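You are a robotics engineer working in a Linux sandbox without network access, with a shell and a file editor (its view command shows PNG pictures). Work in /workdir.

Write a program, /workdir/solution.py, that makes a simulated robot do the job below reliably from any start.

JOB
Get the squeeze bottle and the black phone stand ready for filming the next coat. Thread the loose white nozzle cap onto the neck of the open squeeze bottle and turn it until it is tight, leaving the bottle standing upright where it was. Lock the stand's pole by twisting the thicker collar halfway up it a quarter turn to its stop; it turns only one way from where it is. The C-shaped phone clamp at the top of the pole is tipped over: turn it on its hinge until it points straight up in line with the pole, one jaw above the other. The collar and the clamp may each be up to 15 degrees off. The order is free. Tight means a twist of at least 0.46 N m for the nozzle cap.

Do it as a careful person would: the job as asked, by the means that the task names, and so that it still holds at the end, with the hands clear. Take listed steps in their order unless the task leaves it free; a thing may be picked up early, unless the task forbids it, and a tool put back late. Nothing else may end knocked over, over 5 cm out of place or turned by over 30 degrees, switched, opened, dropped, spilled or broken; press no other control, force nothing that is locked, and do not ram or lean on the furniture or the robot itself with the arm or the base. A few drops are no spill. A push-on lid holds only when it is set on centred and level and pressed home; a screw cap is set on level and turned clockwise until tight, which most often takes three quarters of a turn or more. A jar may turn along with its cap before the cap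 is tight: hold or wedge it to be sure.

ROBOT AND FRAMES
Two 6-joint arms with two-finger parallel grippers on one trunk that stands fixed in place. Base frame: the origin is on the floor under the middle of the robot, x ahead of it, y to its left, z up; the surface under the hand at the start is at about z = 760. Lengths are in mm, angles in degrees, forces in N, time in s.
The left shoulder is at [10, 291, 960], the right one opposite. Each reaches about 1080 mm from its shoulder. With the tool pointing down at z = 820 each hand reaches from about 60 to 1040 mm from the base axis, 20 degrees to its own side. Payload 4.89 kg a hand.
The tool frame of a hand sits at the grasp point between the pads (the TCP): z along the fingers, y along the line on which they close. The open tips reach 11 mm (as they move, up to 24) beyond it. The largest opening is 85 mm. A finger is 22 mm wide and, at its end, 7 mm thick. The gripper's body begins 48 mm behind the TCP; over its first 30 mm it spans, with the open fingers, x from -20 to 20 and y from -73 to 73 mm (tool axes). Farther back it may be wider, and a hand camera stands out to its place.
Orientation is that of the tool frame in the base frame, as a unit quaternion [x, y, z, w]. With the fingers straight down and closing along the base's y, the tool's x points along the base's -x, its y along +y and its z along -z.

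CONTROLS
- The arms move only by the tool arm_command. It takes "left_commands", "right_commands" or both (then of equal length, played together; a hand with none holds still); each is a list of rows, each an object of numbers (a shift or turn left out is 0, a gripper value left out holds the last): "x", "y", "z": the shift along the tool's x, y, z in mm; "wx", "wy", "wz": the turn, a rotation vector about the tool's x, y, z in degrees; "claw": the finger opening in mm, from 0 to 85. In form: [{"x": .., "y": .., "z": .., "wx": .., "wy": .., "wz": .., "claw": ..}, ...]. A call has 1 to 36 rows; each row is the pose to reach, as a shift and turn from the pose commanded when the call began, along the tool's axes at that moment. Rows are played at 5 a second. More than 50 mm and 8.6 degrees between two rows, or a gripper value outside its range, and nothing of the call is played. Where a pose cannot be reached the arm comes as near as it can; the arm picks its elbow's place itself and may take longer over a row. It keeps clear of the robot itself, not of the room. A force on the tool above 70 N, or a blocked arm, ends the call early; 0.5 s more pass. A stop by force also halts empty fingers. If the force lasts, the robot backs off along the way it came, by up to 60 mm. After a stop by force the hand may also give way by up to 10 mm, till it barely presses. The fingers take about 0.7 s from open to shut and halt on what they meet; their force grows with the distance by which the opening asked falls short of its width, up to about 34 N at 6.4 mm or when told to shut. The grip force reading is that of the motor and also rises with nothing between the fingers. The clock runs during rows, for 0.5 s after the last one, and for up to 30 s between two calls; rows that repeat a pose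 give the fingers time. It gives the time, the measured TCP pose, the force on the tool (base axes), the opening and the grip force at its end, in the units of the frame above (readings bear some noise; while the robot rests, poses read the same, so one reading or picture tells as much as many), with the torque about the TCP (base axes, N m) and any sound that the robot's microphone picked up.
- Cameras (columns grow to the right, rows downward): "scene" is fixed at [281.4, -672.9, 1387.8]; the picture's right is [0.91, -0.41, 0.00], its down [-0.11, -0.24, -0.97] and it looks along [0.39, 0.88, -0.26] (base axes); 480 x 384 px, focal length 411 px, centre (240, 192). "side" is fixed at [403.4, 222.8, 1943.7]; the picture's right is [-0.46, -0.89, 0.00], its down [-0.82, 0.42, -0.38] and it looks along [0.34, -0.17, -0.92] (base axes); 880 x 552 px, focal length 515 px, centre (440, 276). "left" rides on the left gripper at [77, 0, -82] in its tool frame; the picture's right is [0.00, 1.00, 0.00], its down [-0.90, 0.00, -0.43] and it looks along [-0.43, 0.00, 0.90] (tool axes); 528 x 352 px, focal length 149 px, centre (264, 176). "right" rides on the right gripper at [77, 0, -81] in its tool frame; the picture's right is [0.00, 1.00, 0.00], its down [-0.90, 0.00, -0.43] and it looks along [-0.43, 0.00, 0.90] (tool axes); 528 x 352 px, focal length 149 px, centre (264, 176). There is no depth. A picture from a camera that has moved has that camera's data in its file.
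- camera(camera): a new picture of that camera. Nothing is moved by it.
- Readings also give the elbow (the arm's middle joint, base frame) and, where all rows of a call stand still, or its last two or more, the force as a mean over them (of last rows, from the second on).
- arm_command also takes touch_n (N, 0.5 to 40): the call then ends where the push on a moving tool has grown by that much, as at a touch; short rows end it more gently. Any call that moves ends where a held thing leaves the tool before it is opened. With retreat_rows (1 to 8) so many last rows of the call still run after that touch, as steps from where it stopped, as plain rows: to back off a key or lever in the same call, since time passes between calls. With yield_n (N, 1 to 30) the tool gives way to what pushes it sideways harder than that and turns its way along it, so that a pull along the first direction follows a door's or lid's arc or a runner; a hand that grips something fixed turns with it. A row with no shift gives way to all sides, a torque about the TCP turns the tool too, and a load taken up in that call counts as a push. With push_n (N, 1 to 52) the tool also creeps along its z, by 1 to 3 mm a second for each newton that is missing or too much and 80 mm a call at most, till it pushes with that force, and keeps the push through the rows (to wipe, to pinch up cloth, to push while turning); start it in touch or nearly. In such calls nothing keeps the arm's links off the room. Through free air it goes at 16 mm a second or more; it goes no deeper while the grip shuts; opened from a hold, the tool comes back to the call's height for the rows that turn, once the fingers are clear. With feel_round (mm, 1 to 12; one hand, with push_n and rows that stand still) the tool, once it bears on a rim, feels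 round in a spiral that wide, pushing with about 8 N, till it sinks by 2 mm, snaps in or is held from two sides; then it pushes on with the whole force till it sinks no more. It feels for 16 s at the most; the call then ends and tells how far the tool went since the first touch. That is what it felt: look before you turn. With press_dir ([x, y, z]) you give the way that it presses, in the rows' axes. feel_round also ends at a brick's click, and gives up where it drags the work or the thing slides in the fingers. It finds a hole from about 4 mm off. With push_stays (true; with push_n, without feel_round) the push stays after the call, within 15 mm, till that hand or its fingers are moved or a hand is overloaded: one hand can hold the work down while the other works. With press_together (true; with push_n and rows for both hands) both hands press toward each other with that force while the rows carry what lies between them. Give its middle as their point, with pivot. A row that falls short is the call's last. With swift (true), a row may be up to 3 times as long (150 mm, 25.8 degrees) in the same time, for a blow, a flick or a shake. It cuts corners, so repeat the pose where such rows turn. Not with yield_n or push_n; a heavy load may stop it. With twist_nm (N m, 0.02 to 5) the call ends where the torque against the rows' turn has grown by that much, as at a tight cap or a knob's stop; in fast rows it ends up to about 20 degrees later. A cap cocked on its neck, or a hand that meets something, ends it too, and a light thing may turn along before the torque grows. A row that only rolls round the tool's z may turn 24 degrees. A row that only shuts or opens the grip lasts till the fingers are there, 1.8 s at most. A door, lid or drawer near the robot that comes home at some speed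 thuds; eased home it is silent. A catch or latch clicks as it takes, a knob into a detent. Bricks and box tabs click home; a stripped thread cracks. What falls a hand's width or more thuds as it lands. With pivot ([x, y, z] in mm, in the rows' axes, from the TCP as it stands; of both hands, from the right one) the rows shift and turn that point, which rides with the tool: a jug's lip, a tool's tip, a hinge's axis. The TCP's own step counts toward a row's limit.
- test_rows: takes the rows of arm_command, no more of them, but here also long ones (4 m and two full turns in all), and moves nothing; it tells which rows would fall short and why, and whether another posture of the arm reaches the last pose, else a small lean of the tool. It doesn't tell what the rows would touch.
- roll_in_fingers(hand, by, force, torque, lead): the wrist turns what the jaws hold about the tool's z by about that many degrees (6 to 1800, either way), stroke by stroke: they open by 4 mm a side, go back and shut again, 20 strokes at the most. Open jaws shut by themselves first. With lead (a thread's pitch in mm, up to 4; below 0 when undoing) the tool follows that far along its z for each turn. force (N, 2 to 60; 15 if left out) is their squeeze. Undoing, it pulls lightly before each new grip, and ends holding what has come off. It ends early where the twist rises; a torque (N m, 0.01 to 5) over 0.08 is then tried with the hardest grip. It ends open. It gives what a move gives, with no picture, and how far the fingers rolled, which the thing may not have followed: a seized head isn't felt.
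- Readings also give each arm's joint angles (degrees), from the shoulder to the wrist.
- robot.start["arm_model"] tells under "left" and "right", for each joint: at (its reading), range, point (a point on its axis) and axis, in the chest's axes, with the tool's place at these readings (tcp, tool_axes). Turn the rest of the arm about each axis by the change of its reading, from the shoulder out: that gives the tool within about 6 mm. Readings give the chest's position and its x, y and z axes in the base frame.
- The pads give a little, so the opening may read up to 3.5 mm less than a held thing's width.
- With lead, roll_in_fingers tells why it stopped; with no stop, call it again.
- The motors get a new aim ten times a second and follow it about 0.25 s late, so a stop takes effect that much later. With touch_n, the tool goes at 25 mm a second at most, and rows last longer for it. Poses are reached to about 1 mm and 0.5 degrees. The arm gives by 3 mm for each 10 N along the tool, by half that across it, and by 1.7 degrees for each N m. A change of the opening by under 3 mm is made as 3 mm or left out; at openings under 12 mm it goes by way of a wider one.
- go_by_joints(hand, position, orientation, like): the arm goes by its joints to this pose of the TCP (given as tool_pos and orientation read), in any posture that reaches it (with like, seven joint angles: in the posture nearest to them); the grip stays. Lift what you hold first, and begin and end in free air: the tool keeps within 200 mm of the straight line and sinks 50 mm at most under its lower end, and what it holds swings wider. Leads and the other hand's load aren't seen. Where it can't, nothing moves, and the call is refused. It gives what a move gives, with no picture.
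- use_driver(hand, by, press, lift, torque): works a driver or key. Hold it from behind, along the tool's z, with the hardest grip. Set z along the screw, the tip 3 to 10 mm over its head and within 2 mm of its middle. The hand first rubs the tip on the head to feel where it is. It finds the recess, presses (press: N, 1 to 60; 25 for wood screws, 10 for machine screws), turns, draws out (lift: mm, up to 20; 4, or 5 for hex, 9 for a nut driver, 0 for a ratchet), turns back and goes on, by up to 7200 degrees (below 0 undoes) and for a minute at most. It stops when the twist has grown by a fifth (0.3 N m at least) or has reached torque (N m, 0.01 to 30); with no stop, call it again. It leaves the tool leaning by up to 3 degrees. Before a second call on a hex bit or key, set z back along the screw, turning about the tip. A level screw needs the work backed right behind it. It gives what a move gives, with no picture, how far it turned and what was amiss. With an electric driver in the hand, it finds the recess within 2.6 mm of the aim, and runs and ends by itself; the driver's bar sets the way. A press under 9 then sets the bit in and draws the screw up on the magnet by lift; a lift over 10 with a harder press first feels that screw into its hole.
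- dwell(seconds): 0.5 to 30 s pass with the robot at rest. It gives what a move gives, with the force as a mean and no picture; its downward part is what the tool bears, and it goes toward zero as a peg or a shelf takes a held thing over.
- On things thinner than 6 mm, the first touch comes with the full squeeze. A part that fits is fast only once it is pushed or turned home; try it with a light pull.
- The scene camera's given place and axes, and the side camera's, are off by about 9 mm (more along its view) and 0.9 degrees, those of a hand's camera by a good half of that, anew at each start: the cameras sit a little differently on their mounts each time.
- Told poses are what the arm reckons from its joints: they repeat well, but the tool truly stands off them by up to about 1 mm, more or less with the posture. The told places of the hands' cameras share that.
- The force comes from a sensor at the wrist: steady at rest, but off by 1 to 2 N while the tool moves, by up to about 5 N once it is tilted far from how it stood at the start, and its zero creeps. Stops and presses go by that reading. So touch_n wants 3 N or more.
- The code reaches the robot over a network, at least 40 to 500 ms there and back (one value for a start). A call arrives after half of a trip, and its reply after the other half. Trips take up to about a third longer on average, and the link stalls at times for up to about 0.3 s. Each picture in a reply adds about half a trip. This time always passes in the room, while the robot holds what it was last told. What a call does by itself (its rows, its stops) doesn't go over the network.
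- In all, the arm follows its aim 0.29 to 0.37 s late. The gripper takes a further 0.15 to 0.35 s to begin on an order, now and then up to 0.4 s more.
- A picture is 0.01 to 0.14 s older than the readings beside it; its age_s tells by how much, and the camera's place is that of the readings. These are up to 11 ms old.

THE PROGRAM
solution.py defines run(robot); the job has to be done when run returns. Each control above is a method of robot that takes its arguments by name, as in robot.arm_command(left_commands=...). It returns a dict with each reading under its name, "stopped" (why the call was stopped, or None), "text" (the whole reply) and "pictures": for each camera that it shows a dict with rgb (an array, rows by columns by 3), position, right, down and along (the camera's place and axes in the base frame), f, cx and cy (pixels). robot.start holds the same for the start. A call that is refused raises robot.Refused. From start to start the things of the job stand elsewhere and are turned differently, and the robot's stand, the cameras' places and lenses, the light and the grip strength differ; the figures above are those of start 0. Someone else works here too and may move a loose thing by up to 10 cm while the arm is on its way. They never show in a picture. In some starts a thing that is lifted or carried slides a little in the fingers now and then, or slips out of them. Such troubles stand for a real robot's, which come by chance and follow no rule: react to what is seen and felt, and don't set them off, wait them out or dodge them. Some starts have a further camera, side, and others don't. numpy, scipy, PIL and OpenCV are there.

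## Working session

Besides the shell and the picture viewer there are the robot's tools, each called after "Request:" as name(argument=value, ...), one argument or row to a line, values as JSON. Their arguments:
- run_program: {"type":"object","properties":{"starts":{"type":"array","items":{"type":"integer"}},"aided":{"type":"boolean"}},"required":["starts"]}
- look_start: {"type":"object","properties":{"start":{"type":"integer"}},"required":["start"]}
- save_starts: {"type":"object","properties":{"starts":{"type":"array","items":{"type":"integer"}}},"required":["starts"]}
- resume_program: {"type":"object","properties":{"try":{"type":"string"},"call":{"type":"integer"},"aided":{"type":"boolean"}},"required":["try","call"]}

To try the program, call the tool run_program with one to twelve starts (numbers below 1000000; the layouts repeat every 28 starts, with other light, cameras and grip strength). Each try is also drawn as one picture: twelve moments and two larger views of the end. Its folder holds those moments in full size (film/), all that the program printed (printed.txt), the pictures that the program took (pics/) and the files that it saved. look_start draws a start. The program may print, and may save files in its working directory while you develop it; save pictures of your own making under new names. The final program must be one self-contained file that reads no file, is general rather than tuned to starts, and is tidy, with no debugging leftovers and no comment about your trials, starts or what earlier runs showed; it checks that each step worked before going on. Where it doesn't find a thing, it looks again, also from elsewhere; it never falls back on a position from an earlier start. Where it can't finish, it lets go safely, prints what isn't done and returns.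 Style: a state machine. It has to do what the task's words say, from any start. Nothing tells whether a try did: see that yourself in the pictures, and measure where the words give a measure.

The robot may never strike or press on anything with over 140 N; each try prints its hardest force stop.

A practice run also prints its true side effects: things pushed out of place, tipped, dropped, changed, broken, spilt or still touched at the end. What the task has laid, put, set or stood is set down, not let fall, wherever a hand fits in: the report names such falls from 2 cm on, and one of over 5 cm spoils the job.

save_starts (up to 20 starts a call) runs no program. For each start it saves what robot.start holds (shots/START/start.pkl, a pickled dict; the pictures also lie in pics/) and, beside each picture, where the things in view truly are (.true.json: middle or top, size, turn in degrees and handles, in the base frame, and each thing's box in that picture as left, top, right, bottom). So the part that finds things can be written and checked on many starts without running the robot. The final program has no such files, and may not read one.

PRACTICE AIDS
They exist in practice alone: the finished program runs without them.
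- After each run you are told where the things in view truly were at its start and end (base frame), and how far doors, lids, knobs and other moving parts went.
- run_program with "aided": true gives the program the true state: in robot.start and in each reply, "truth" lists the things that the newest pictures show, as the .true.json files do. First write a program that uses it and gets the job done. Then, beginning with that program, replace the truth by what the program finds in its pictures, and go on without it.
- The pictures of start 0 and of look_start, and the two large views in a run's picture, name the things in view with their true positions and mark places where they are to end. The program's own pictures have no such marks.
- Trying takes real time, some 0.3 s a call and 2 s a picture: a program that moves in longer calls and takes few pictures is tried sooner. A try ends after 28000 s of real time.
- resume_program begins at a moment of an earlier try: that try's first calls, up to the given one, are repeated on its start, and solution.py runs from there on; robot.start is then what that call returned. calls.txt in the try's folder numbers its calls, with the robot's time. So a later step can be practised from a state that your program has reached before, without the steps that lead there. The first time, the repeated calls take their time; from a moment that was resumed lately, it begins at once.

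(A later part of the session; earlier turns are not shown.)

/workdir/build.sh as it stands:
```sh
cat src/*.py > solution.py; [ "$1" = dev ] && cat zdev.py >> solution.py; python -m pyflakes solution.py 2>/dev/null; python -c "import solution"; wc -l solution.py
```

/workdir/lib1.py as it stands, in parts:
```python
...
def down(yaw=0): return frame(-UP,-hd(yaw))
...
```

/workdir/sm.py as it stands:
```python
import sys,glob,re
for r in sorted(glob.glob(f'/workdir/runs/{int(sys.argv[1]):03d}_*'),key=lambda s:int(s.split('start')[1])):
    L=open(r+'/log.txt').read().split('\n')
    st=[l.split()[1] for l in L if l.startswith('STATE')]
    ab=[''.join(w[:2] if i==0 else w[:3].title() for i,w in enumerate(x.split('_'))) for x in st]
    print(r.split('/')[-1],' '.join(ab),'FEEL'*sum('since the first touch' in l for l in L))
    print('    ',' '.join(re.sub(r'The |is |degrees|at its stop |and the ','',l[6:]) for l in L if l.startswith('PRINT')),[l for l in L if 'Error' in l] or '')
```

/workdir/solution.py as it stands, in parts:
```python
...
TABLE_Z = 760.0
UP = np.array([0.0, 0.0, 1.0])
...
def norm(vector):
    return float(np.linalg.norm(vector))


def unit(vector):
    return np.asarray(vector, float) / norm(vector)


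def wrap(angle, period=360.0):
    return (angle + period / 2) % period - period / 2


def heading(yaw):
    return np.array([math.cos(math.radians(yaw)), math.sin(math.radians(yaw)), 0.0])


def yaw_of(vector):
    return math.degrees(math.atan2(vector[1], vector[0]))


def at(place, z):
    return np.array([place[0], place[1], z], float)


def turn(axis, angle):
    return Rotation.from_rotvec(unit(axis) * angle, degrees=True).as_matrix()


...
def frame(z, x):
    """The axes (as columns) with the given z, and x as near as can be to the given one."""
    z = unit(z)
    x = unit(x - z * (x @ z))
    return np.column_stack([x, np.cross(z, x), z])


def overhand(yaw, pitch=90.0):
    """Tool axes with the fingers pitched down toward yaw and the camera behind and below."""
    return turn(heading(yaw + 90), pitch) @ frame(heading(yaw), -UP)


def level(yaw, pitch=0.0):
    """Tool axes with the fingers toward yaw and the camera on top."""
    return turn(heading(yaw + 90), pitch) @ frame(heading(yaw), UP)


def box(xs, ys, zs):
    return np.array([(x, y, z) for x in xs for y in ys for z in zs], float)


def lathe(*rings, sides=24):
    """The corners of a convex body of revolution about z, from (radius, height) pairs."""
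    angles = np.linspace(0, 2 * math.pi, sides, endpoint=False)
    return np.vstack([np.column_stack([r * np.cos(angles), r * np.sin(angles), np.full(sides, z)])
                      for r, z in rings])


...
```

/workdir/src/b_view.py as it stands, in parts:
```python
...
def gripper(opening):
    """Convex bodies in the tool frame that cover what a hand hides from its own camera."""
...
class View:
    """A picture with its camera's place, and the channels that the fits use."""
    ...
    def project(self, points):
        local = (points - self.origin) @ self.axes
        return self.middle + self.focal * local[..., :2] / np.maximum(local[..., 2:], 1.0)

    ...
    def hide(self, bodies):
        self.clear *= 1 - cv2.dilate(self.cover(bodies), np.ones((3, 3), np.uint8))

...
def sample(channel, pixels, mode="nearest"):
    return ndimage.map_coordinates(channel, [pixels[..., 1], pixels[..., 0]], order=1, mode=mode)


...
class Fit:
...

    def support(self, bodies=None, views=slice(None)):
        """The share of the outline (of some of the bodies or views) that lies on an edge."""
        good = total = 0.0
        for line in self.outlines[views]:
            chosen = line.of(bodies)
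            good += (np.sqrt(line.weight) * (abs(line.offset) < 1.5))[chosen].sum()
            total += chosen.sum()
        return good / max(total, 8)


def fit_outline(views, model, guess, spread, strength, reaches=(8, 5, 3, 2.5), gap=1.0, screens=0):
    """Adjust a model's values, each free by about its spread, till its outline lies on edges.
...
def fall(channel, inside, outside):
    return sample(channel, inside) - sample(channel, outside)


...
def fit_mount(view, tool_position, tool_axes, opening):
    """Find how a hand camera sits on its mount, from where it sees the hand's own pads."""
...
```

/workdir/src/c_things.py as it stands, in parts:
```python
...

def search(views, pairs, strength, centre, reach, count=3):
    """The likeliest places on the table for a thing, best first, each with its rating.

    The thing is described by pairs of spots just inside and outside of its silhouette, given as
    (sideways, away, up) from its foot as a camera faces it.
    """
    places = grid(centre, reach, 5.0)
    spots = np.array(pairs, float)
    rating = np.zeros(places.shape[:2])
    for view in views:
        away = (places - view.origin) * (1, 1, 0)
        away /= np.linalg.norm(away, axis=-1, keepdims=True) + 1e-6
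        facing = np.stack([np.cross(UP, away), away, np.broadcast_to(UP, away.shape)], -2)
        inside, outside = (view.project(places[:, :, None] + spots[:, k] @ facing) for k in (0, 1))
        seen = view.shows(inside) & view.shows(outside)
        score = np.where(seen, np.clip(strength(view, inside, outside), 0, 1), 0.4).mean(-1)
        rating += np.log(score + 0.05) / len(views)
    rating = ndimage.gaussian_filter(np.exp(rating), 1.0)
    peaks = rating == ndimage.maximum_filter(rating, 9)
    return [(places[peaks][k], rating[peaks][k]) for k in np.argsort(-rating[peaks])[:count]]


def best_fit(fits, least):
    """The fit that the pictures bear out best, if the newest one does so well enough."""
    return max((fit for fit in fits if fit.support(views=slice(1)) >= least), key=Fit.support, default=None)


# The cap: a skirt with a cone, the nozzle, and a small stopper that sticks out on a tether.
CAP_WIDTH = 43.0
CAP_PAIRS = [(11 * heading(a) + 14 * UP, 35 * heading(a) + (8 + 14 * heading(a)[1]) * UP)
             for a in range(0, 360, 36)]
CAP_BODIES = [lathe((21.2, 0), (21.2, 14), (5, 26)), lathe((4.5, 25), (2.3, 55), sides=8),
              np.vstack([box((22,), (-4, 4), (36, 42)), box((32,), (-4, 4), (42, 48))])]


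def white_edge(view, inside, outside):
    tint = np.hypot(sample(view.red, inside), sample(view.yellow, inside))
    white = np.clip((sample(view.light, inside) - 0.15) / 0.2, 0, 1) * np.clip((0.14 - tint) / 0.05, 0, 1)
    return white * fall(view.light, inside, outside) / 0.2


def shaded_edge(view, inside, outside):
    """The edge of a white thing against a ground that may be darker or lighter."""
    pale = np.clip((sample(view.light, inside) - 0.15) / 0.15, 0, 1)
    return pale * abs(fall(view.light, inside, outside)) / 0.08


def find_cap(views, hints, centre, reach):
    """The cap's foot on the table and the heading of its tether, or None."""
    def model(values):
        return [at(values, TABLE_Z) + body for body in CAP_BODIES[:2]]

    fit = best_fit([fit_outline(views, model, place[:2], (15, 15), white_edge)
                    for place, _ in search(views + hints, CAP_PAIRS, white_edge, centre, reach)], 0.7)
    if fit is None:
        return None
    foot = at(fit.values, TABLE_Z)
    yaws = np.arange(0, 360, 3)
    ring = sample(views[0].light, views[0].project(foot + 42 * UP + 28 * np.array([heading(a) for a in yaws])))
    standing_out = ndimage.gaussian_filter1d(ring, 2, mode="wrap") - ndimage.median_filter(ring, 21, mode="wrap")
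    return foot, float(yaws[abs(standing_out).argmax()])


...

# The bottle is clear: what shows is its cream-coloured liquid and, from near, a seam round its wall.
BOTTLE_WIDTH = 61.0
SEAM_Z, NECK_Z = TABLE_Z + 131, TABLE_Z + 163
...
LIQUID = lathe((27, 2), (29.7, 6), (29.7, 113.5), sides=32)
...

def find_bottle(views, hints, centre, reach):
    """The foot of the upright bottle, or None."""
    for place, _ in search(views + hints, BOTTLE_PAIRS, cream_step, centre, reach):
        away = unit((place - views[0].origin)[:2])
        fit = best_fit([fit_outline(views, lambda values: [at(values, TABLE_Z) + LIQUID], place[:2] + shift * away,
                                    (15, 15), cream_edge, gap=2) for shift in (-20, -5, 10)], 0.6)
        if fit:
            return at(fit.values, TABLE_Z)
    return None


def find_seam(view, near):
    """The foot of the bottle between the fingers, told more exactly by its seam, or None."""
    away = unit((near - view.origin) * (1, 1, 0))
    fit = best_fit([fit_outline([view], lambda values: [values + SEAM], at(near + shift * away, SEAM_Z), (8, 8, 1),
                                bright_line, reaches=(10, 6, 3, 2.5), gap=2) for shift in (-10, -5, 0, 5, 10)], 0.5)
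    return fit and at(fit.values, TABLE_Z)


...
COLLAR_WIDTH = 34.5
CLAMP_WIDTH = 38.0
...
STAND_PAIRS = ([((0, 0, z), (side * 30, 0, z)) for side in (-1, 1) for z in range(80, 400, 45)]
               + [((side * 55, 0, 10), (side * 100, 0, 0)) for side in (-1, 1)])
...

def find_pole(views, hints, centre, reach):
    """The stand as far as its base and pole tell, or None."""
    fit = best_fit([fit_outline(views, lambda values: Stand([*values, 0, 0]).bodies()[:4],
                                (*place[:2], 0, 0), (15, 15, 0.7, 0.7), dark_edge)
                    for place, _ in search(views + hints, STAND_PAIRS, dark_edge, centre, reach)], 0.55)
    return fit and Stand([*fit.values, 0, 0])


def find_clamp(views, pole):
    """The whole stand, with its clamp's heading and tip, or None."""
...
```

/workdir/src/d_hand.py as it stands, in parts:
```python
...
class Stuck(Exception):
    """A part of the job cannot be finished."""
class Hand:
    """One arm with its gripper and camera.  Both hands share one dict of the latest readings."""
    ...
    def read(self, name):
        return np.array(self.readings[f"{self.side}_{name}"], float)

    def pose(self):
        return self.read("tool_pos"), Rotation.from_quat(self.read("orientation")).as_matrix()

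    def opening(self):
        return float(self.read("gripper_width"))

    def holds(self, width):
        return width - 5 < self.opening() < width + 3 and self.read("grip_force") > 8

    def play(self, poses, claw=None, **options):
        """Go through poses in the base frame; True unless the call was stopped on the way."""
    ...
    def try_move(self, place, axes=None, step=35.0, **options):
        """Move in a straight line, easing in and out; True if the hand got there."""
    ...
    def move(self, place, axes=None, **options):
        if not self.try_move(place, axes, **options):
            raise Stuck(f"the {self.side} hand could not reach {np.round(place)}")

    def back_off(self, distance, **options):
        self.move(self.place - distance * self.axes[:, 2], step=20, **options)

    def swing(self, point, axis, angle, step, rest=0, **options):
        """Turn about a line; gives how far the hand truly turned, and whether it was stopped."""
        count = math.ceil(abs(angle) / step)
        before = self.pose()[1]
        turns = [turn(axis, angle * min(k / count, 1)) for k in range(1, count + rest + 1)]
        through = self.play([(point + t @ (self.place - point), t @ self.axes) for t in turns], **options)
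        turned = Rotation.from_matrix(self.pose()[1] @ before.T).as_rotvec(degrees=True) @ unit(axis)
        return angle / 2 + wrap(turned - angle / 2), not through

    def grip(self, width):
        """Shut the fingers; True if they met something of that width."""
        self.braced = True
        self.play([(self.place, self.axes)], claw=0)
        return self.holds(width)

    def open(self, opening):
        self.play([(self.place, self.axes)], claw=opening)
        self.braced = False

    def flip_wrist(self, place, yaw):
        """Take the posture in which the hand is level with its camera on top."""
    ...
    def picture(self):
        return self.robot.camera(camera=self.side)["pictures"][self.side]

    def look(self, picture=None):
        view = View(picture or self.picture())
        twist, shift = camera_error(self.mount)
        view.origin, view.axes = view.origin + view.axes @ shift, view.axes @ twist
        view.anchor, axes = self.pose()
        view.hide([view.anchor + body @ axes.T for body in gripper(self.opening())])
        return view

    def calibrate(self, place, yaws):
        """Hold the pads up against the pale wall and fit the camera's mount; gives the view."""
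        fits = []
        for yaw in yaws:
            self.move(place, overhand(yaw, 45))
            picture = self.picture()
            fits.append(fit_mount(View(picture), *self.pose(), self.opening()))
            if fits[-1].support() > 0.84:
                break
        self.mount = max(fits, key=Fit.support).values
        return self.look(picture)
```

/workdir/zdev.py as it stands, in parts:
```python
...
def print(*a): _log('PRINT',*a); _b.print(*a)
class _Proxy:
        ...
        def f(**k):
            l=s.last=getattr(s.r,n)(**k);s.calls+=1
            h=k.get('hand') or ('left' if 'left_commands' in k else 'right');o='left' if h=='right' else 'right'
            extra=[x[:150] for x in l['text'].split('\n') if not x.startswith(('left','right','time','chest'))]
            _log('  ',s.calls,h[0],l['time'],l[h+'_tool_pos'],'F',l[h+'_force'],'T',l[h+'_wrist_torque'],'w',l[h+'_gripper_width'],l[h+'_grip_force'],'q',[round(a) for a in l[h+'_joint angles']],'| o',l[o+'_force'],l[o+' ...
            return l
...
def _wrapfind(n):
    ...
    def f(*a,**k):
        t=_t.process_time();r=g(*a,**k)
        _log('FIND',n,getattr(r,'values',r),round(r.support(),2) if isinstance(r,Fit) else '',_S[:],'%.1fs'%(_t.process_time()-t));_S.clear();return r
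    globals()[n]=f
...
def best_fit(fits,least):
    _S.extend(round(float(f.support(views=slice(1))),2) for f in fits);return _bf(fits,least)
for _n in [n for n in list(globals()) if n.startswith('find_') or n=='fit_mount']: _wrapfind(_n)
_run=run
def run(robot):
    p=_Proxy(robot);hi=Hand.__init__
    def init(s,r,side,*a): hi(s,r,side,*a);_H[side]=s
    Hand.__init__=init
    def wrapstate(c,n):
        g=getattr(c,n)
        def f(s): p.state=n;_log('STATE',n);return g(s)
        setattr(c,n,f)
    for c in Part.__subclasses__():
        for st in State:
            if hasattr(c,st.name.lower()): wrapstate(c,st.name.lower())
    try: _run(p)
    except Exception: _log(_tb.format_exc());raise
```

View /workdir/v/a.png

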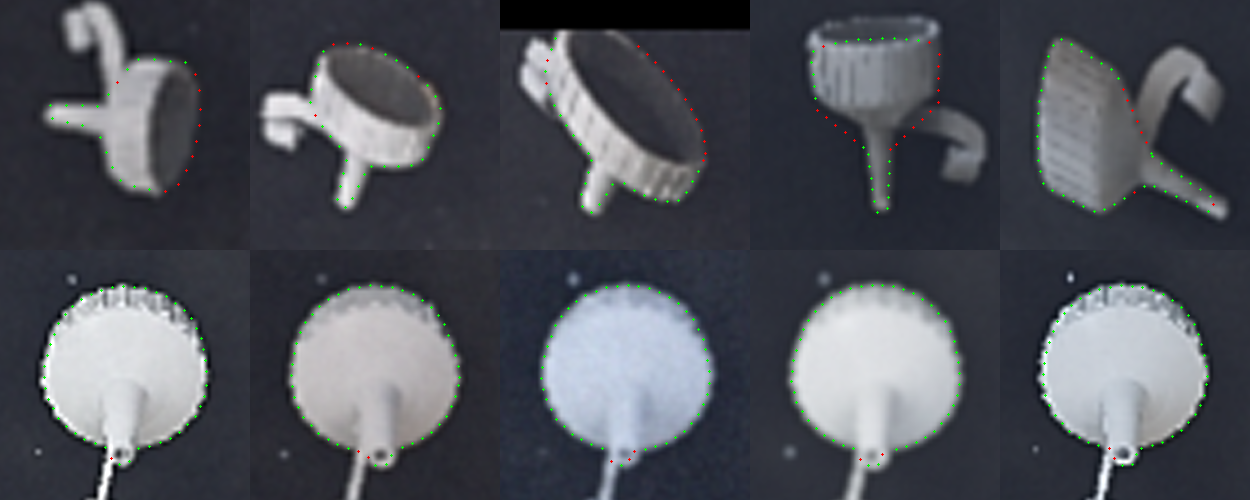

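```bash
cd /workdir && cp -r src src_v1 && python - <<'E'
p='src/c_things.py';s=open(p).read()
a=s.index('def best_fit');b=s.index('# The bottle is clear')
s=s[:a]+'''def best_fit(fits, least):
    """The fit that the pictures bear out best, if they do so well enough."""
    return max((fit for fit in fits if fit.support() >= least), key=Fit.support, default=None)


# The cap, from its foot: a skirt with a cone, the nozzle, and a tether that sticks out with a stopper.
CAP_WIDTH = 43.0
CAP_PAIRS = [(9 * heading(a) + 16 * UP, 36 * heading(a) + (8 + 14 * heading(a)[1]) * UP)
             for a in range(0, 360, 36)]
CAP_BODIES = [lathe((21.2, 0), (21.2, 13.5), (5, 23.5)), lathe((4.3, 23), (2.3, 48), sides=8),
              box((4, 32), (-1, 1), (22, 29)), box((25, 35), (-3.5, 3.5), (28, 41))]


class Cap:
    """The cap on the table.

    Upright (side 0), its yaw is the tether's heading.  Fallen over, it rests on its skirt, nozzle and
    stopper; its yaw is then the nozzle's heading, and side tells on which side the tether lies.
    """
    FALLEN_TILT = 118.0

    def __init__(self, values, side=0):
        self.yaw, self.fallen = values[2], side != 0
        self.axes = turn(UP, self.yaw) @ turn((0, 1, 0), self.FALLEN_TILT * self.fallen) @ turn(UP, 85 * side)
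        self.middle = at(values, TABLE_Z + (22 if self.fallen else 7))
        self.foot = self.middle - 7 * self.axes[:, 2]

    def bodies(self):
        return [self.foot + body @ self.axes.T for body in CAP_BODIES[:4 if self.fallen else 2]]


def white_edge(view, inside, outside):
    tint = np.hypot(sample(view.red, inside), sample(view.yellow, inside))
    white = np.clip((sample(view.light, inside) - 0.1) / 0.15, 0, 1) * np.clip((0.16 - tint) / 0.05, 0, 1)
    return white * abs(fall(view.light, inside, outside)) / 0.1


def find_cap(views, centre, reach):
    """The cap, upright or fallen over, or None."""
    def fits(places, sides, yaws):
        return [(fit_outline(views, lambda values: Cap(values, side).bodies(), (*place[:2], yaw), (15, 15, 30),
                             white_edge), side) for place in places for side in sides for yaw in yaws]

    places = search(views, CAP_PAIRS, white_edge, centre, reach)
    found = fits(places, [0], [0])
    if max(fit.support() for fit, _ in found) < 0.85:
        found += fits(places, (-1, 1), range(0, 360, 40))
    fit, side = max(found, key=lambda each: each[0].support())
    if fit.support() < 0.65:
        return None
    cap = Cap(fit.values, side)
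    return cap if cap.fallen else Cap((*cap.foot[:2], find_tether(views[0], cap.foot)))


def find_tether(view, foot):
    """The heading at which the stopper stands out from the ground round an upright cap."""
    yaws = np.arange(0, 360, 3)
    ring = sample(view.light, view.project(foot + 38 * UP + 29 * np.array([heading(yaw) for yaw in yaws])))
    standing_out = ndimage.gaussian_filter1d(ring, 2, mode="wrap") - ndimage.median_filter(ring, 21, mode="wrap")
    return float(yaws[abs(standing_out).argmax()])


'''+s[b:]
s=s.replace('''    """The likeliest places on the table for a thing, best first, each with its rating.
''','''    """The likeliest places on the table for a thing, and the centre of the search.
''').replace("count=3):","count=4):")
s=s.replace("    return [(places[peaks][k], rating[peaks][k]) for k in np.argsort(-rating[peaks])[:count]]","    return [*places[peaks][np.argsort(-rating[peaks])[:count]], at(centre, TABLE_Z)]")
a=s.index('def find_bottle');b=s.index('def find_seam')
s=s[:a]+'''def find_bottle(views, centre, reach, least=0.6):
    """The foot of the upright bottle, or None."""
    guesses = [place[:2] + shift * unit((place - views[0].origin)[:2])
               for place in search(views, BOTTLE_PAIRS, cream_step, centre, reach) for shift in (-20, 0, 10)]
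    fit = best_fit([fit_outline(views, lambda values: [at(values, TABLE_Z) + LIQUID], guess, (15, 15),
                                cream_edge, gap=2) for guess in guesses], least)
    return fit and at(fit.values, TABLE_Z)


'''+s[b:]
s=s.replace("def find_pole(views, hints, centre, reach)","def find_pole(views, centre, reach)").replace("for place, _ in search(views + hints, STAND_PAIRS","for place in search(views, STAND_PAIRS")
open(p,'w').write(s)

p='src/b_view.py';s=open(p).read()
s=s.replace('''    def support(self, bodies=None, views=slice(None)):
        """The share of the outline (of some of the bodies or views) that lies on an edge."""''','''    def support(self, bodies=None):
        """The share of the outline (or of some bodies' part of it) that lies on an edge."""''').replace("self.outlines[views]","self.outlines")
s=s.replace("        return good / max(total, 8)","        return good / max(total, 16)")
open(p,'w').write(s)

p='src/d_hand.py';s=open(p).read()
s=s.replace('''    def holds(self, width):''','''    def yaw(self):
        """The heading of a hand that points down."""
        return yaw_of(self.axes[:, 1] @ turn(UP, 90))

    def holds(self, width):''')
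s=s.replace('''        if not self.try_move(place, axes, **options):
            raise Stuck(f"the {self.side} hand could not reach {np.round(place)}")
''','''        """Move through free air.  A thing that slips from a hand halts a move, but doesn't bar the way."""
        axes = self.axes if axes is None else axes
        while not self.try_move(place, axes, **options):
            if "left the tool" not in self.readings["text"]:
                raise Stuck(f"the {self.side} hand could not reach {np.round(place)}")

    def rise(self, z):
        if self.place[2] < z - 5:
            self.move(at(self.place, z), step=25)
''')
s=s.replace('''        count = math.ceil(abs(angle) / step)
''','''        count = max(1, math.ceil(abs(angle) / step))
''')
s=s.replace('''    def grip(self, width):''','''    def turn_to(self, yaw):
        """The turn that brings a down-pointing hand to a heading, the way round that its wrist allows."""
        wrist = self.read("joint angles")[-1]
        return np.clip(wrap(wrist + yaw - self.yaw()), -172, 172) - wrist

    def face(self, yaw):
        if abs(self.turn_to(yaw)) > 3:
            self.swing(self.place, UP, self.turn_to(yaw), 8, rest=1)

    def grip(self, width):''')
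s=s.replace('''    def look(self, picture=None):
        view = View(picture or self.picture())''','''    def look(self):
        view = View(self.picture())''')
s=s.replace('''fit the camera's mount; gives the view."""''','''fit the camera's mount."""''')
s=s.replace('''            picture = self.picture()
            fits.append(fit_mount(View(picture), *self.pose(), self.opening()))''','''            fits.append(fit_mount(View(self.picture()), *self.pose(), self.opening()))''')
s=s.replace('''        return self.look(picture)
''','')
open(p,'w').write(s)
E
cat > src/e_job.py <<'E'
# ---------------------------------------------------------------------------------------------
# The state machine
# ---------------------------------------------------------------------------------------------

WORK_CENTRE, WORK_REACH = (670, 80), (390, 440)
NUDGE = 130.0  # How far round its last place a thing is sought first, in case someone has moved it.


class State(Enum):
    FIND_BOTTLE = auto()
    FIND_CAP = auto()
    VIEW_CAP = auto()
    STAND_CAP_UP = auto()
    PICK_CAP = auto()
    CARRY_CAP = auto()
    HOLD_BOTTLE = auto()
    SEAT_CAP = auto()
    START_THREAD = auto()
    REGRIP_CAP = auto()
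    SCREW_CAP = auto()
    TIGHTEN_CAP = auto()
    PUT_CAP_BACK = auto()
    RELEASE_BOTTLE = auto()
    FACE_STAND = auto()
    FIND_STAND = auto()
    VIEW_STAND = auto()
    HOLD_COLLAR = auto()
    HOLD_CLAMP = auto()
    RAISE_CLAMP = auto()
    LOCK_COLLAR = auto()
    RELEASE_STAND = auto()
    DONE = auto()


class Part:
    """One part of the job.  Each state is the method of that name, which gives the next state."""
    FIRST = State.DONE
    MOST_VISITS = 12

    def __init__(self, robot, left, right):
        self.robot, self.left, self.right = robot, left, right
        self.visits = Counter()
        self.state = self.FIRST

    def run(self):
        try:
            while self.state is not State.DONE:
                self.visits[self.state] += 1
                if self.visits[self.state] > self.MOST_VISITS:
                    raise Stuck("too many attempts")
                self.state = getattr(self, self.state.name.lower())()
        except (Stuck, self.robot.Refused) as trouble:
            print(f"Not done: {self.left_to_do()} ({self.state.name}: {trouble}).")
            self.let_go()

    def look_for(self, name, find, hand, lookouts, together=1):
        """Look from one place after another till the thing is found; a new search begins elsewhere."""
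        first = (self.visits[self.state] - 1) % len(lookouts)
        views = []
        for place, axes in lookouts[first:] + lookouts[:first]:
            hand.move(place, axes)
            views.insert(0, hand.look())
            if len(views) >= together:
                found = find(views[:together], WORK_CENTRE, WORK_REACH)
                if found is not None:
                    return found
        raise Stuck(f"the {name} was not found")


class Capping(Part):
    """The left hand screws the cap on from above while the right hand holds the bottle."""
    FIRST = State.FIND_BOTTLE
    CAP_LOOKOUTS = [((x, y, 1000), overhand(yaw)) for x, y, yaw in
                    ((490, 60, 10), (570, 150, 10), (470, 300, 10), (440, -100, 10), (720, 60, 10), (720, 330, 10))]
    BOTTLE_LOOKOUTS = [((x, y, z), level(yaw, 10)) for x, y, z, yaw in
                       ((530, -70, 1020, 50), (430, 110, 980, 15), (470, 0, 960, 35), (450, 200, 1020, 0))]
    CARRY_Z = 990.0
    GRIP_DEPTH = 24.5  # From the grasp point down to the cap's foot.
    BOTTLE_YAW, BOTTLE_GRIP_Z = 30.0, 850.0
    STROKE_START, STROKE_END = 90.0, -90.0  # The camera swings round on the robot's side.
    TIGHT, TIGHT_ENOUGH = 0.7, 0.52

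    def __init__(self, *shared):
        super().__init__(*shared)
        self.cap = self.cap_home = self.bottle = None
        self.on_neck = False
        self.turned = self.free_twist = 0.0
        self.missed_picks = self.missed_seats = 0

    def left_to_do(self):
        return "the nozzle cap is not known to be tight on the upright bottle"

    def let_go(self):
        if self.left.holds(CAP_WIDTH) and not self.on_neck:
            self.put_cap_back()
        self.left.open(56)
        self.left.rise(self.CARRY_Z + 30)
        self.clear_right()

    def clear_right(self):
        if self.right.place[2] < self.BOTTLE_GRIP_Z + 50:
            self.right.open(85)
            self.right.move(self.before_bottle(100, self.BOTTLE_GRIP_Z), step=20)
        self.right.rise(980)
        self.right.move((450, -360, 1120), level(15))

    def before_bottle(self, distance, z):
        return at(self.bottle, z) - distance * heading(self.BOTTLE_YAW)

    def cap_foot(self):
        place, axes = self.left.pose()
        return place + self.GRIP_DEPTH * axes[:, 2]

    def carry(self, foot, **options):
        """Take the cap's foot to a point; False if the cap is no longer in the fingers."""
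        self.left.braced = False
        self.left.move(foot + self.GRIP_DEPTH * UP, overhand(self.STROKE_START), **options)
        return self.left.holds(CAP_WIDTH)

    def lift_cap(self):
        self.left.braced = False
        self.left.rise(self.CARRY_Z)
        self.left.face(self.STROKE_START)
        return self.left.holds(CAP_WIDTH)

    def set_cap_down(self):
        """Lower the cap till it bears on the table, and only then let go."""
        self.left.try_move(at(self.left.place, TABLE_Z + 45), step=20)
        self.left.try_move(at(self.left.place, TABLE_Z + 12), step=3, touch_n=4)
        self.left.open(70)
        self.left.rise(self.CARRY_Z)

    def cap_stays(self, within):
        """Look at the cap again; True if it is where it was.  If it is gone, it is forgotten."""
        expected, self.cap = self.cap, find_cap([self.left.look()], self.cap.middle, NUDGE)
        return bool(self.cap) and self.cap.fallen == expected.fallen and norm(self.cap.foot - expected.foot) < within

    def take_cap(self, axes, depth):
        """Close in on the cap's skirt, look once more, and grip it; True if it is held."""
        ready = self.cap.middle - depth * axes[:, 2] + 60 * UP
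        self.left.move(at(ready, self.left.place[2]), axes)
        if self.left.try_move(ready, step=20) and self.cap_stays(8):
            self.left.open(62)
            if self.left.try_move(self.cap.middle - depth * axes[:, 2], step=6, touch_n=5):
                if self.left.grip(CAP_WIDTH):
                    return True
                self.left.open(62)
            self.missed_picks += 1
        self.left.rise(self.CARRY_Z)
        return False

    def point_down(self, yaw):
        self.left.rise(self.CARRY_Z)
        self.left.move(self.left.place, overhand(self.left.yaw()), claw=85)
        self.left.face(yaw)

    def find_bottle(self):
        self.left.move((420, 460, 1050))
        self.right.rise(960)
        self.bottle = self.look_for("bottle", find_bottle, self.right, self.BOTTLE_LOOKOUTS, together=2)
        self.clear_right()
        return State.CARRY_CAP if self.left.holds(CAP_WIDTH) else State.FIND_CAP

    def find_cap(self):
        self.on_neck = False
        self.left.open(56)
        self.left.rise(self.CARRY_Z)
        self.clear_right()
        self.point_down(10)
        self.cap = self.look_for("nozzle cap", find_cap, self.left, self.CAP_LOOKOUTS)
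        return State.VIEW_CAP

    def view_cap(self):
        """With the camera straight above, the tether stands clear of the cap whichever way it points."""
        if self.cap is None:
            return State.FIND_CAP
        self.point_down(45)
        self.left.move(at(self.cap.middle, 965) + 65 * heading(45), overhand(45))
        if not self.cap_stays(30):
            return State.VIEW_CAP
        if self.cap_home is None:
            self.cap_home = self.cap.middle
        return State.STAND_CAP_UP if self.cap.fallen else State.PICK_CAP

    def stand_cap_up(self):
        """Grip the fallen cap across its skirt, tip it nearly upright, and set it on its rim."""
        self.left.face(self.cap.yaw + 180)
        if not self.take_cap(overhand(self.left.yaw(), 68), 7.5):
            return State.VIEW_CAP
        self.left.braced = False
        self.left.rise(self.CARRY_Z)
        self.left.move(self.left.place, overhand(self.left.yaw()))
        if not (self.lift_cap() and self.carry(at(self.cap_home, self.CARRY_Z - self.GRIP_DEPTH))):
            return State.FIND_CAP
        self.left.move(at(self.cap_home, TABLE_Z + 80), overhand(self.STROKE_START, 153))
        self.set_cap_down()
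        self.cap = Cap((*self.cap_home[:2], 0))
        return State.VIEW_CAP

    def pick_cap(self):
        """Grip the upright cap from above, with the tether between the fingers and the hand off the bottle."""
        def clearance(yaw):
            outermost = np.array([(0, 60, 0), (0, -60, 0), (90, 0, 0)]) @ overhand(yaw).T
            return min(60, *(norm((self.cap.foot + point - self.bottle)[:2]) for point in outermost))

        yaws = [self.cap.yaw + offset for offset in (14, 194, -31, 149)]
        yaws = sorted((yaw for yaw in yaws if abs(wrap(self.left.yaw() + self.left.turn_to(yaw) - yaw)) < 5),
                      key=clearance, reverse=True)
        self.left.face(yaws[self.missed_picks % len(yaws)])
        return State.CARRY_CAP if self.take_cap(overhand(self.left.yaw()), self.GRIP_DEPTH - 7) else State.VIEW_CAP

    def carry_cap(self):
        if self.lift_cap() and self.carry(at(self.bottle, self.CARRY_Z - self.GRIP_DEPTH)):
            return State.HOLD_BOTTLE
        return State.FIND_CAP

    def hold_bottle(self):
        for distance, z in ((150, 960), (150, self.BOTTLE_GRIP_Z), (85, self.BOTTLE_GRIP_Z)):
            self.right.move(self.before_bottle(distance, z), level(self.BOTTLE_YAW))
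            found = self.see_bottle()
            if found is None or norm(found - self.bottle) > 12:
                self.right.move(self.before_bottle(150, z))
                return State.FIND_BOTTLE
            self.bottle = found
        if not (self.right.try_move(at(self.bottle, self.BOTTLE_GRIP_Z), step=6, touch_n=6)
                and self.right.grip(BOTTLE_WIDTH)):
            self.clear_right()
            return State.FIND_BOTTLE
        place, axes = self.right.pose()
        seen = find_seam(self.right.look(), place)
        ahead = 0.0 if seen is None else (seen - place) @ heading(self.BOTTLE_YAW)
        self.bottle = at(place + ahead * axes[:, 2], TABLE_Z)
        return State.SEAT_CAP

    def see_bottle(self):
        views = [self.right.look(), self.left.look()]
        place, axes = self.right.pose()
        views[1].hide([place + body @ axes.T for body in gripper(self.right.opening())])
        if self.left.holds(CAP_WIDTH):
            views[1].hide([self.cap_foot() + CAP_BODIES[0]])
        return find_bottle(views, self.bottle, NUDGE, least=0.42)

    def seat_cap(self):
        """Lower the cap onto the neck; where it bears on the rim, feel round till it drops in."""
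        aim = self.bottle + (0, -5, 5)[self.missed_seats % 3] * heading(self.BOTTLE_YAW)
        if not (self.carry(at(aim, NECK_Z + 15), step=15) and self.carry(at(aim, NECK_Z + 7), step=5)):
            return State.REGRIP_CAP
        self.free_twist = self.left.read("wrist_torque")[2]
        touched = not self.left.try_move(self.left.place - 25 * UP, step=2, touch_n=4)
        first_z = self.cap_foot()[2]
        if touched and first_z > NECK_Z - 6 and self.left.holds(CAP_WIDTH):
            self.left.play([(self.left.place, self.left.axes)] * 3, push_n=6, feel_round=6)
        if not self.left.holds(CAP_WIDTH):
            return State.REGRIP_CAP
        if touched and self.cap_foot()[2] <= max(NECK_Z - 6, first_z - 5):
            return State.START_THREAD
        self.missed_seats += 1
        self.left.rise(NECK_Z + 15 + self.GRIP_DEPTH)
        return State.SEAT_CAP if self.missed_seats % 3 else State.PUT_CAP_BACK

    def stroke(self):
        """Turn the cap clockwise under a light push, as far as the wrist goes; True if it ran freely."""
        self.left.braced = True
        turned, stopped = self.left.swing(self.cap_foot(), -UP, self.left.yaw() - self.STROKE_END, 8,
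                                          push_n=5, twist_nm=0.2)
        self.turned += turned
        return not stopped

    def start_thread(self):
        """Make the first half turn, and try with a light pull whether the thread has caught."""
        self.on_neck, self.turned = True, 0.0
        if self.stroke():
            if self.resists_pull():
                return State.REGRIP_CAP
        self.left.swing(self.cap_foot(), UP, self.STROKE_START + 15 - self.left.yaw(), 8)
        if not self.left.holds(CAP_WIDTH):
            return State.REGRIP_CAP
        if self.resists_pull():
            return State.SCREW_CAP
        self.on_neck = False
        return State.PUT_CAP_BACK

    def resists_pull(self):
        place = self.left.place
        held_back = not self.left.try_move(place + 7 * UP, step=1, touch_n=9)
        if held_back:
            self.left.try_move(place + UP)
        return held_back

    def regrip_cap(self):
        """Go back to the start of the stroke above the tether, so that it lies between the fingers again."""
        foot = self.cap_foot() if self.on_neck else at(self.bottle, NECK_Z - 8)
        self.left.open(56)
        self.left.rise(self.CARRY_Z)
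        self.left.face(self.STROKE_START + wrap(self.left.yaw() - self.STROKE_START + 70, 180) - 70)
        self.left.move(at(foot, self.CARRY_Z - 5), overhand(self.left.yaw()))
        self.left.try_move(foot + self.GRIP_DEPTH * UP, step=6, touch_n=6)
        self.on_neck = self.left.grip(CAP_WIDTH)
        return State.SCREW_CAP if self.on_neck else State.FIND_CAP

    def screw_cap(self):
        if self.left.yaw() < self.STROKE_END + 15 or self.stroke() or not self.left.holds(CAP_WIDTH):
            return State.REGRIP_CAP
        return State.TIGHTEN_CAP

    def tighten_cap(self):
        most = 0.0
        for _ in range(12):
            self.turned += self.left.swing(self.cap_foot(), -UP, 4, 2, rest=2)[0]
            most = max(most, self.left.read("wrist_torque")[2] - self.free_twist)
            if most >= self.TIGHT:
                break
        if most < self.TIGHT_ENOUGH:
            return State.SCREW_CAP
        print(f"The cap is tight: {most:.2f} N m after {self.turned:.0f} degrees.")
        return State.RELEASE_BOTTLE

    def put_cap_back(self):
        """A cap that will not go on is set down, to be taken up squarely again."""
        self.left.braced = False
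        self.left.rise(self.CARRY_Z)
        self.clear_right()
        if self.lift_cap() and self.carry(at(self.cap_home, self.CARRY_Z - self.GRIP_DEPTH)):
            self.set_cap_down()
        return State.FIND_CAP

    def release_bottle(self):
        self.left.open(56)
        self.left.rise(self.CARRY_Z + 30)
        self.right.open(85)
        self.right.move(self.before_bottle(130, self.BOTTLE_GRIP_Z), step=20)
        found = self.see_bottle()
        if found is None or norm(found - self.bottle) > 20:
            raise Stuck("the bottle was not seen standing in its place")
        self.clear_right()
        return State.DONE


class Rigging(Part):
    """The right hand holds and twists the collar; the left hand holds and raises the clamp."""
    FIRST = State.FACE_STAND
    LOOKOUTS = [((x, y, 1130), level(yaw)) for x, y, yaw in ((560, -130, 30), (500, 40, 10), (620, -220, 45))]
    CLAMP_YAW, COLLAR_PITCH = -50.0, 15.0
    STROKE = (12.0, 47.0)  # The right hand's headings at the collar; beyond them its arm nears the lamp.
    STOP_TWIST = 0.28
    UPRIGHT = 7.0

    def __init__(self, *shared):
        super().__init__(*shared)
        self.stand = None
        self.raised = self.locked = False
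        self.sense, self.turned = -1, 0.0
        self.free_twists = []

    def left_to_do(self):
        steps = (("the collar is not known to be locked", self.locked),
                 ("the clamp is not known to be upright", self.raised))
        return " and ".join(text for text, done in steps if not done)

    def let_go(self):
        near = [hand for hand in (self.right, self.left)
                if self.stand and norm((hand.place - self.stand.collar)[:2]) < 70]
        for hand in near:
            hand.open(62)
        if self.right in near:
            self.right.move(self.right.place, level(self.STROKE[0], self.COLLAR_PITCH))
        for hand in near:
            hand.back_off(90)

    def collar_pose(self, yaw, distance=0.0):
        axes = level(yaw, self.COLLAR_PITCH)
        return self.stand.collar + 12 * UP - distance * axes[:, 2], axes

    def clamp_pose(self, distance):
        """The pads take the edges of the clamp's plate, coming in aslant past its jaws."""
        _, across, along = self.stand.clamp_axes.T
        side = math.copysign(1, self.stand.tip)
        slant = side * wrap(yaw_of(side * self.stand.axes[:, 0]) - self.CLAMP_YAW)
        slant = math.radians(math.copysign(np.clip(abs(slant), 50, 130), slant))
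        axes = frame(along * math.cos(slant) - across * math.sin(slant), along)
        return self.stand.hinge + 30 * along + 11 * across - distance * axes[:, 2], axes

    def collar_twist(self):
        """The twist against the turn.  The sensor's zero changes with the hand's heading."""
        free = np.interp(yaw_of(self.right.axes[:, 2]), self.STROKE, self.free_twists)
        return -self.sense * (self.right.read("wrist_torque")[2] - free)

    def face_stand(self):
        self.left.move((450, 380, 1200), overhand(0), claw=85)
        self.left.flip_wrist((560, 280, 1180), -45)
        return State.FIND_STAND

    def find_stand(self):
        self.stand = self.look_for("stand", find_pole, self.right, self.LOOKOUTS)
        return State.VIEW_STAND

    def view_stand(self):
        back = 25 * ((self.visits[State.FIND_STAND] - 1) % 3)
        self.right.move(self.stand.collar - (200 + back) * heading(42) + 150 * UP, level(42), claw=85)
        self.left.move(self.stand.collar - (220 + back) * heading(-45) + 170 * UP, level(-45), claw=85)
        views = [self.right.look(), self.left.look()]
        pole = find_pole(views, self.stand.collar, NUDGE)
        stand = pole and find_clamp(views, pole)
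        if stand is None:
            return State.FIND_STAND
        expected, self.stand = self.stand, stand
        if norm(stand.collar - expected.collar) > 40:
            return State.VIEW_STAND
        self.raised = abs(stand.tip) < self.UPRIGHT
        if self.raised and self.locked:
            print(f"The collar is at its stop after {abs(self.turned):.0f} degrees,",
                  f"and the clamp is {abs(stand.tip):.0f} degrees off the pole.")
            return State.DONE
        return State.HOLD_COLLAR

    def hold_collar(self):
        for distance in (150, 75):
            self.right.move(*self.collar_pose(self.STROKE[0], distance))
            pole = find_pole([self.right.look()], self.stand.collar, NUDGE)
            if pole is None or norm(pole.collar - self.stand.collar) > 12:
                self.right.back_off(170 - distance)
                self.stand = pole or self.stand
                return State.VIEW_STAND
        self.free_twists = []
        for yaw in self.STROKE:
            if not self.right.try_move(*self.collar_pose(yaw), step=6, touch_n=8):
                return State.RELEASE_STAND
            self.right.open(60)
            self.free_twists.append(self.right.read("wrist_torque")[2])
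        return State.HOLD_CLAMP if self.right.grip(COLLAR_WIDTH) else State.RELEASE_STAND

    def hold_clamp(self):
        self.left.move(*self.clamp_pose(90))
        if self.left.try_move(*self.clamp_pose(3), claw=62, step=6, touch_n=6) and self.left.grip(CLAMP_WIDTH):
            return State.LOCK_COLLAR if self.raised else State.RAISE_CLAMP
        return State.RELEASE_STAND

    def raise_clamp(self):
        axis = -math.copysign(1, self.stand.tip) * self.stand.axes[:, 1]
        self.left.swing(self.stand.hinge, axis, abs(self.stand.tip) + 1, 3, twist_nm=0.6)
        return State.RELEASE_STAND if self.locked or not self.left.holds(CLAMP_WIDTH) else State.LOCK_COLLAR

    def lock_collar(self):
        """One stroke, in short steps.  A stop that is met at once means that the collar turns the other way."""
        start = self.STROKE[self.sense < 0]
        if abs(yaw_of(self.right.axes[:, 2]) - start) > 2:
            self.right.open(60)
            self.right.move(*self.collar_pose(start))
            if not self.right.grip(COLLAR_WIDTH):
                return State.RELEASE_STAND
        for _ in range(5):
            step = self.sense * (self.STROKE[1] - self.STROKE[0]) / 5
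            self.turned += self.right.swing(self.stand.collar, self.stand.axes[:, 2], step, 2.5, rest=2,
                                            twist_nm=0.45)[0]
            if self.collar_twist() > self.STOP_TWIST or self.right.readings["stopped"]:
                if abs(self.turned) > 82:
                    self.locked = True
                    return State.RELEASE_STAND
                if abs(self.turned) < 16:
                    self.sense, self.turned = -self.sense, 0.0
                break
        return State.LOCK_COLLAR

    def release_stand(self):
        self.let_go()
        return State.VIEW_STAND


def run(robot):
    readings = dict(robot.start)
    left, right = Hand(robot, "left", readings), Hand(robot, "right", readings)
    try:
        left.calibrate((450, 260, 1100), (-20, -5, -35))
        right.calibrate((450, -200, 1100), (30, 15, 45))
        right.flip_wrist((450, -220, 1100), 30)
        for part in (Capping, Rigging):
            part(robot, left, right).run()
    except (Stuck, robot.Refused) as trouble:
        print(f"The rest of the job is not done: {trouble}.")
E
python - <<'E'
p='/workdir/zdev.py';s=open(p).read()
s=s.replace("_S.extend(round(float(f.support(views=slice(1))),2) for f in fits)","_S.extend(sorted({round(float(f.support()),2) for f in fits})[::-1][:6])")
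s=s.replace("getattr(r,'values',r)","((r.middle,round(r.yaw),r.fallen) if isinstance(r,Cap) else getattr(r,'values',r))")
s=s.replace("    try: _run(p)\n","    if 'hook' in globals(): hook(p)\n    try: _run(p)\n")
open(p,'w').write(s)
open('/workdir/build.sh','w').write('cat src/*.py > solution.py; [ "$1" = dev ] && cat zdev.py $2 >> solution.py; python -m pyflakes solution.py 2>/dev/null; python -c "import solution"; wc -l solution.py\n')
E
sh build.sh dev
```

```text
1153 solution.py
```

Request:
run_program(
  starts=[11,23,20],
  aided=true,
)

```text
start 11: the program ran to its end; ended at 696 s after 326 calls; force stops 0; side effects: none; picture: runs/014_start11/film.png
truly, at the start (base frame, mm): squeeze bottle middle [606.0, 110.0, 842.0], turned 43.0 degrees; stand twist clutch middle [862.0, 53.0, 971.0], turned to 90.0 degrees (shut 0.0, open 90.0); phone holder middle [880.0, 64.0, 1189.0], turned to 80.0 degrees (shut 0.0, open 80.0)
truly, at the end (base frame, mm): squeeze bottle middle [607.0, 109.0, 842.0], turned 42.0 degrees; stand twist clutch middle [864.0, 50.0, 971.0], turned to 90.0 degrees (shut 0.0, open 90.0); phone holder middle [883.0, 62.0, 1189.0], turned to 80.0 degrees (shut 0.0, open 80.0); stand pole middle [864.0, 50.0, 1013.0], slid to -0.0 (shut 0.0, open 130.0); phone holder jaw middle [917.0, 68.0, 1195.0], slid to -0.0 (shut 0.0, open 28.0); nozzle cap middle [607.0, 109.0, 935.0], turned -82.0 degrees; phone stand middle [867.0, 50.0, 848.0], turned -89.0 degrees; crumpled paper scrap middle [726.0, 251.0, 889.0], turned -29.0 degrees; crumpled paper scrap middle [701.0, 249.0, 888.0], turned -118.0 degrees; used medicine cup middle [840.0, -88.0, 781.0], turned -90.0 degrees; crumpled paper scrap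 middle [742.0, 267.0, 888.0], turned -20.0 degrees; clear cup lid middle [713.0, 283.0, 933.0], turned -90.0 degrees; top-coated pen barrel middle [654.0, -5.0, 767.0], turned 127.0 degrees; crumpled paper scrap middle [682.0, 269.0, 891.0], turned -8.0 degrees; crumpled paper scrap middle [745.0, 282.0, 878.0], turned -160.0 degrees; blue motor lead middle [863.0, -145.0, 797.0]
truly, parts that move: stand twist clutch turns from 0 (shut) to 90 (open) degrees: 90 at the start, 89.9 to 90 on the way, 90 at the end; phone holder turns from 0 (shut) to 80 (open) degrees: 80 at the start, 79.9 to 80 on the way, 80 at the end; bottle tip cap turns from 0 (shut) to 100 (open) degrees: 72 at the start, 72 to 72.5 on the way, 72.5 at the end; left turner arm turns from 0 (shut) to 360 (open) degrees: 0 at the start, 0 to 0 on the way, 0 at the end; right turner arm turns from 0 (shut) to 360 (open) degrees: -0 at the start, -0 to -0 on the way, -0 at the end; stand pole slides from 0 (shut) to 130 (open) mm: 0.1 at the start, 0 to 0.2 on the way, -0 at the end; work lamp head turns from 0 (shut) to 45 (open) degrees: 0 at the start, 0 to 0 on the way, 0 at the end; phone holder jaw slides from 0 (shut) to 28 (open) mm: -0 at the start, -0 to -0 on the way, -0 at the end
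The cap is tight: 0.75 N m after 355 degrees.
Not done: the collar is not known to be locked and the clamp is not known to be upright (VIEW_STAND: too many attempts).

start 23: the program ran to its end; ended at 158 s after 71 calls; force stops 0; side effects: none; picture: runs/014_start23/film.png
truly, at the start (base frame, mm): squeeze bottle middle [715.0, 91.0, 842.0], turned -89.0 degrees; stand twist clutch middle [862.0, 3.0, 971.0], turned to 90.0 degrees (shut 0.0, open 90.0); phone holder middle [880.0, 14.0, 1189.0], turned to 80.0 degrees (shut 0.0, open 80.0)
truly, at the end (base frame, mm): squeeze bottle middle [716.0, 90.0, 842.0], turned -90.0 degrees; stand twist clutch middle [862.0, 3.0, 971.0], turned to 90.0 degrees (shut 0.0, open 90.0); phone holder middle [880.0, 14.0, 1189.0], turned to 80.0 degrees (shut 0.0, open 80.0); heat gun button middle [832.0, 188.0, 814.0], slid to -0.0 (shut 0.0, open 2.0); heat gun middle [895.0, 219.0, 789.0], turned -78.0 degrees; crumpled paper scrap middle [742.0, 217.0, 888.0], turned -20.0 degrees; crumpled paper scrap middle [745.0, 232.0, 878.0], turned -160.0 degrees; gold glitter jar lid middle [945.0, 415.0, 831.0], turned -90.0 degrees; crumpled paper scrap middle [736.0, 252.0, 875.0], turned 160.0 degrees; clear cup lid middle [713.0, 233.0, 933.0], turned -90.0 degrees; crumpled paper scrap middle [725.0, 258.0, 888.0], turned -142.0 degrees; heat gun plug middle [1137.0, 260.0, 863.0], turned -90.0 degrees; crumpled paper scrap middle [726.0, 201.0, 889.0], turned -29.0 degrees; crumpled paper scrap middle [726.0, 226.0, 857.0], turned -1.0 degrees; used medicine cup middle [885.0, 375.0, 780.0], turned -20.0 degrees; crumpled paper scrap middle [711.0, 261.0, 877.0], turned 101.0 degrees
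truly, parts that move: stand twist clutch turns from 0 (shut) to 90 (open) degrees: 90 at the start, 90 to 90 on the way, 90 at the end; phone holder turns from 0 (shut) to 80 (open) degrees: 80 at the start, 80 to 80 on the way, 80 at the end; left turner arm turns from 0 (shut) to 360 (open) degrees: 0 at the start, 0 to 0 on the way, 0 at the end; right turner arm turns from 0 (shut) to 360 (open) degrees: -0 at the start, -0 to -0 on the way, -0 at the end; bottle tip cap turns from 0 (shut) to 100 (open) degrees: 72 at the start, 72 to 72.6 on the way, 72.6 at the end; stand pole slides from 0 (shut) to 130 (open) mm: 0.1 at the start, 0.1 to 0.1 on the way, 0.1 at the end; heat gun button slides from 0 (shut) to 2 (open) mm: -0 at the start, -0 to -0 on the way, -0 at the end
Not done: the nozzle cap is not known to be tight on the upright bottle (VIEW_CAP: the left hand could not reach [967. 257. 965.]).
The rest of the job is not done: the left hand could not reach [ 932.  249. 1020.].

start 20: the program ran to its end; ended at 328 s after 154 calls; force stops 0; side effects: squeeze bottle/cap tipped; picture: runs/014_start20/film.png
truly, at the start (base frame, mm): squeeze bottle middle [663.0, 128.0, 842.0], turned -116.0 degrees; stand twist clutch middle [862.0, 53.0, 971.0], turned to 90.0 degrees (shut 0.0, open 90.0); phone holder middle [880.0, 64.0, 1189.0], turned to 80.0 degrees (shut 0.0, open 80.0)
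truly, at the end (base frame, mm): squeeze bottle middle [663.0, 128.0, 842.0], turned -116.0 degrees; stand twist clutch middle [862.0, 52.0, 971.0], turned to 0.0 degrees (shut 0.0, open 90.0); phone holder middle [860.0, 63.0, 1207.0], turned to -0.0 degrees (shut 0.0, open 80.0); clear cup lid middle [713.0, 283.0, 933.0], turned -90.0 degrees; stand pole middle [862.0, 52.0, 1013.0], slid to -0.0 (shut 0.0, open 130.0); phone holder jaw middle [860.0, 68.0, 1243.0], slid to -0.0 (shut 0.0, open 28.0); crumpled paper scrap middle [726.0, 251.0, 889.0], turned -29.0 degrees; crumpled paper scrap middle [701.0, 249.0, 888.0], turned -118.0 degrees; crumpled paper scrap middle [682.0, 269.0, 891.0], turned -8.0 degrees; crumpled paper scrap middle [742.0, 267.0, 888.0], turned -20.0 degrees; crumpled paper scrap middle [685.0, 290.0, 891.0], turned -54.0 degrees; crumpled paper scrap middle [689.0, 259.0, 878.0], turned -124.0 degrees; crumpled paper scrap middle [714.0, 247.0, 875.0], turned 99.0 degrees; crumpled paper scrap middle [736.0, 256.0, 874.0], turned 176.0 degrees; crumpled paper scrap middle [682.0, 279.0, 876.0], turned -133.0 degrees; crumpled paper scrap middle [745.0, 282.0, 878.0], turned -160.0 degrees
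truly, parts that move: stand twist clutch turns from 0 (shut) to 90 (open) degrees: 90 at the start, -0 to 90 on the way, 0 at the end; phone holder turns from 0 (shut) to 80 (open) degrees: 80 at the start, -0 to 80 on the way, -0 at the end; bottle tip cap turns from 0 (shut) to 100 (open) degrees: 72 at the start, 72 to 72.6 on the way, 72.5 at the end; left turner arm turns from 0 (shut) to 360 (open) degrees: 0 at the start, 0 to 0 on the way, 0 at the end; right turner arm turns from 0 (shut) to 360 (open) degrees: -0 at the start, -0 to -0 on the way, -0 at the end; stand pole slides from 0 (shut) to 130 (open) mm: 0.1 at the start, 0 to 0.1 on the way, -0 at the end; heat gun button slides from 0 (shut) to 2 (open) mm: -0 at the start, -0 to -0 on the way, -0 at the end; work lamp head turns from 0 (shut) to 45 (open) degrees: 0 at the start, 0 to 0 on the way, 0 at the end
Not done: the nozzle cap is not known to be tight on the upright bottle (VIEW_CAP: too many attempts).
The collar is at its stop after 97 degrees, and the clamp is 1 degrees off the pole.
```

```bash
cd /workdir && python sm.py 14 | grep start
```

```text
014_start11 fiBot fiCap viCap piCap caCap hoBot seCap stThr reCap scCap tiCap reBot faSta fiSta viSta hoCol hoCla reSta viSta hoCol hoCla reSta viSta hoCol hoCla reSta viSta hoCol hoCla reSta viSta hoCol hoCla reSta viSta hoCol hoCla reSta viSta hoCol hoCla reSta viSta hoCol hoCla reSta viSta hoCol hoCla reSta viSta hoCol hoCla reSta viSta hoCol hoCla reSta viSta hoCol hoCla reSta FEEL
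014_start20 fiBot fiCap viCap piCap caCap fiCap viCap viCap fiCap viCap viCap piCap viCap viCap piCap viCap viCap piCap viCap viCap viCap faSta fiSta viSta hoCol hoCla raCla loCol loCol loCol reSta viSta 
014_start23 fiBot fiCap viCap piCap caCap hoBot seCap stThr puCapBac fiCap viCap 
```

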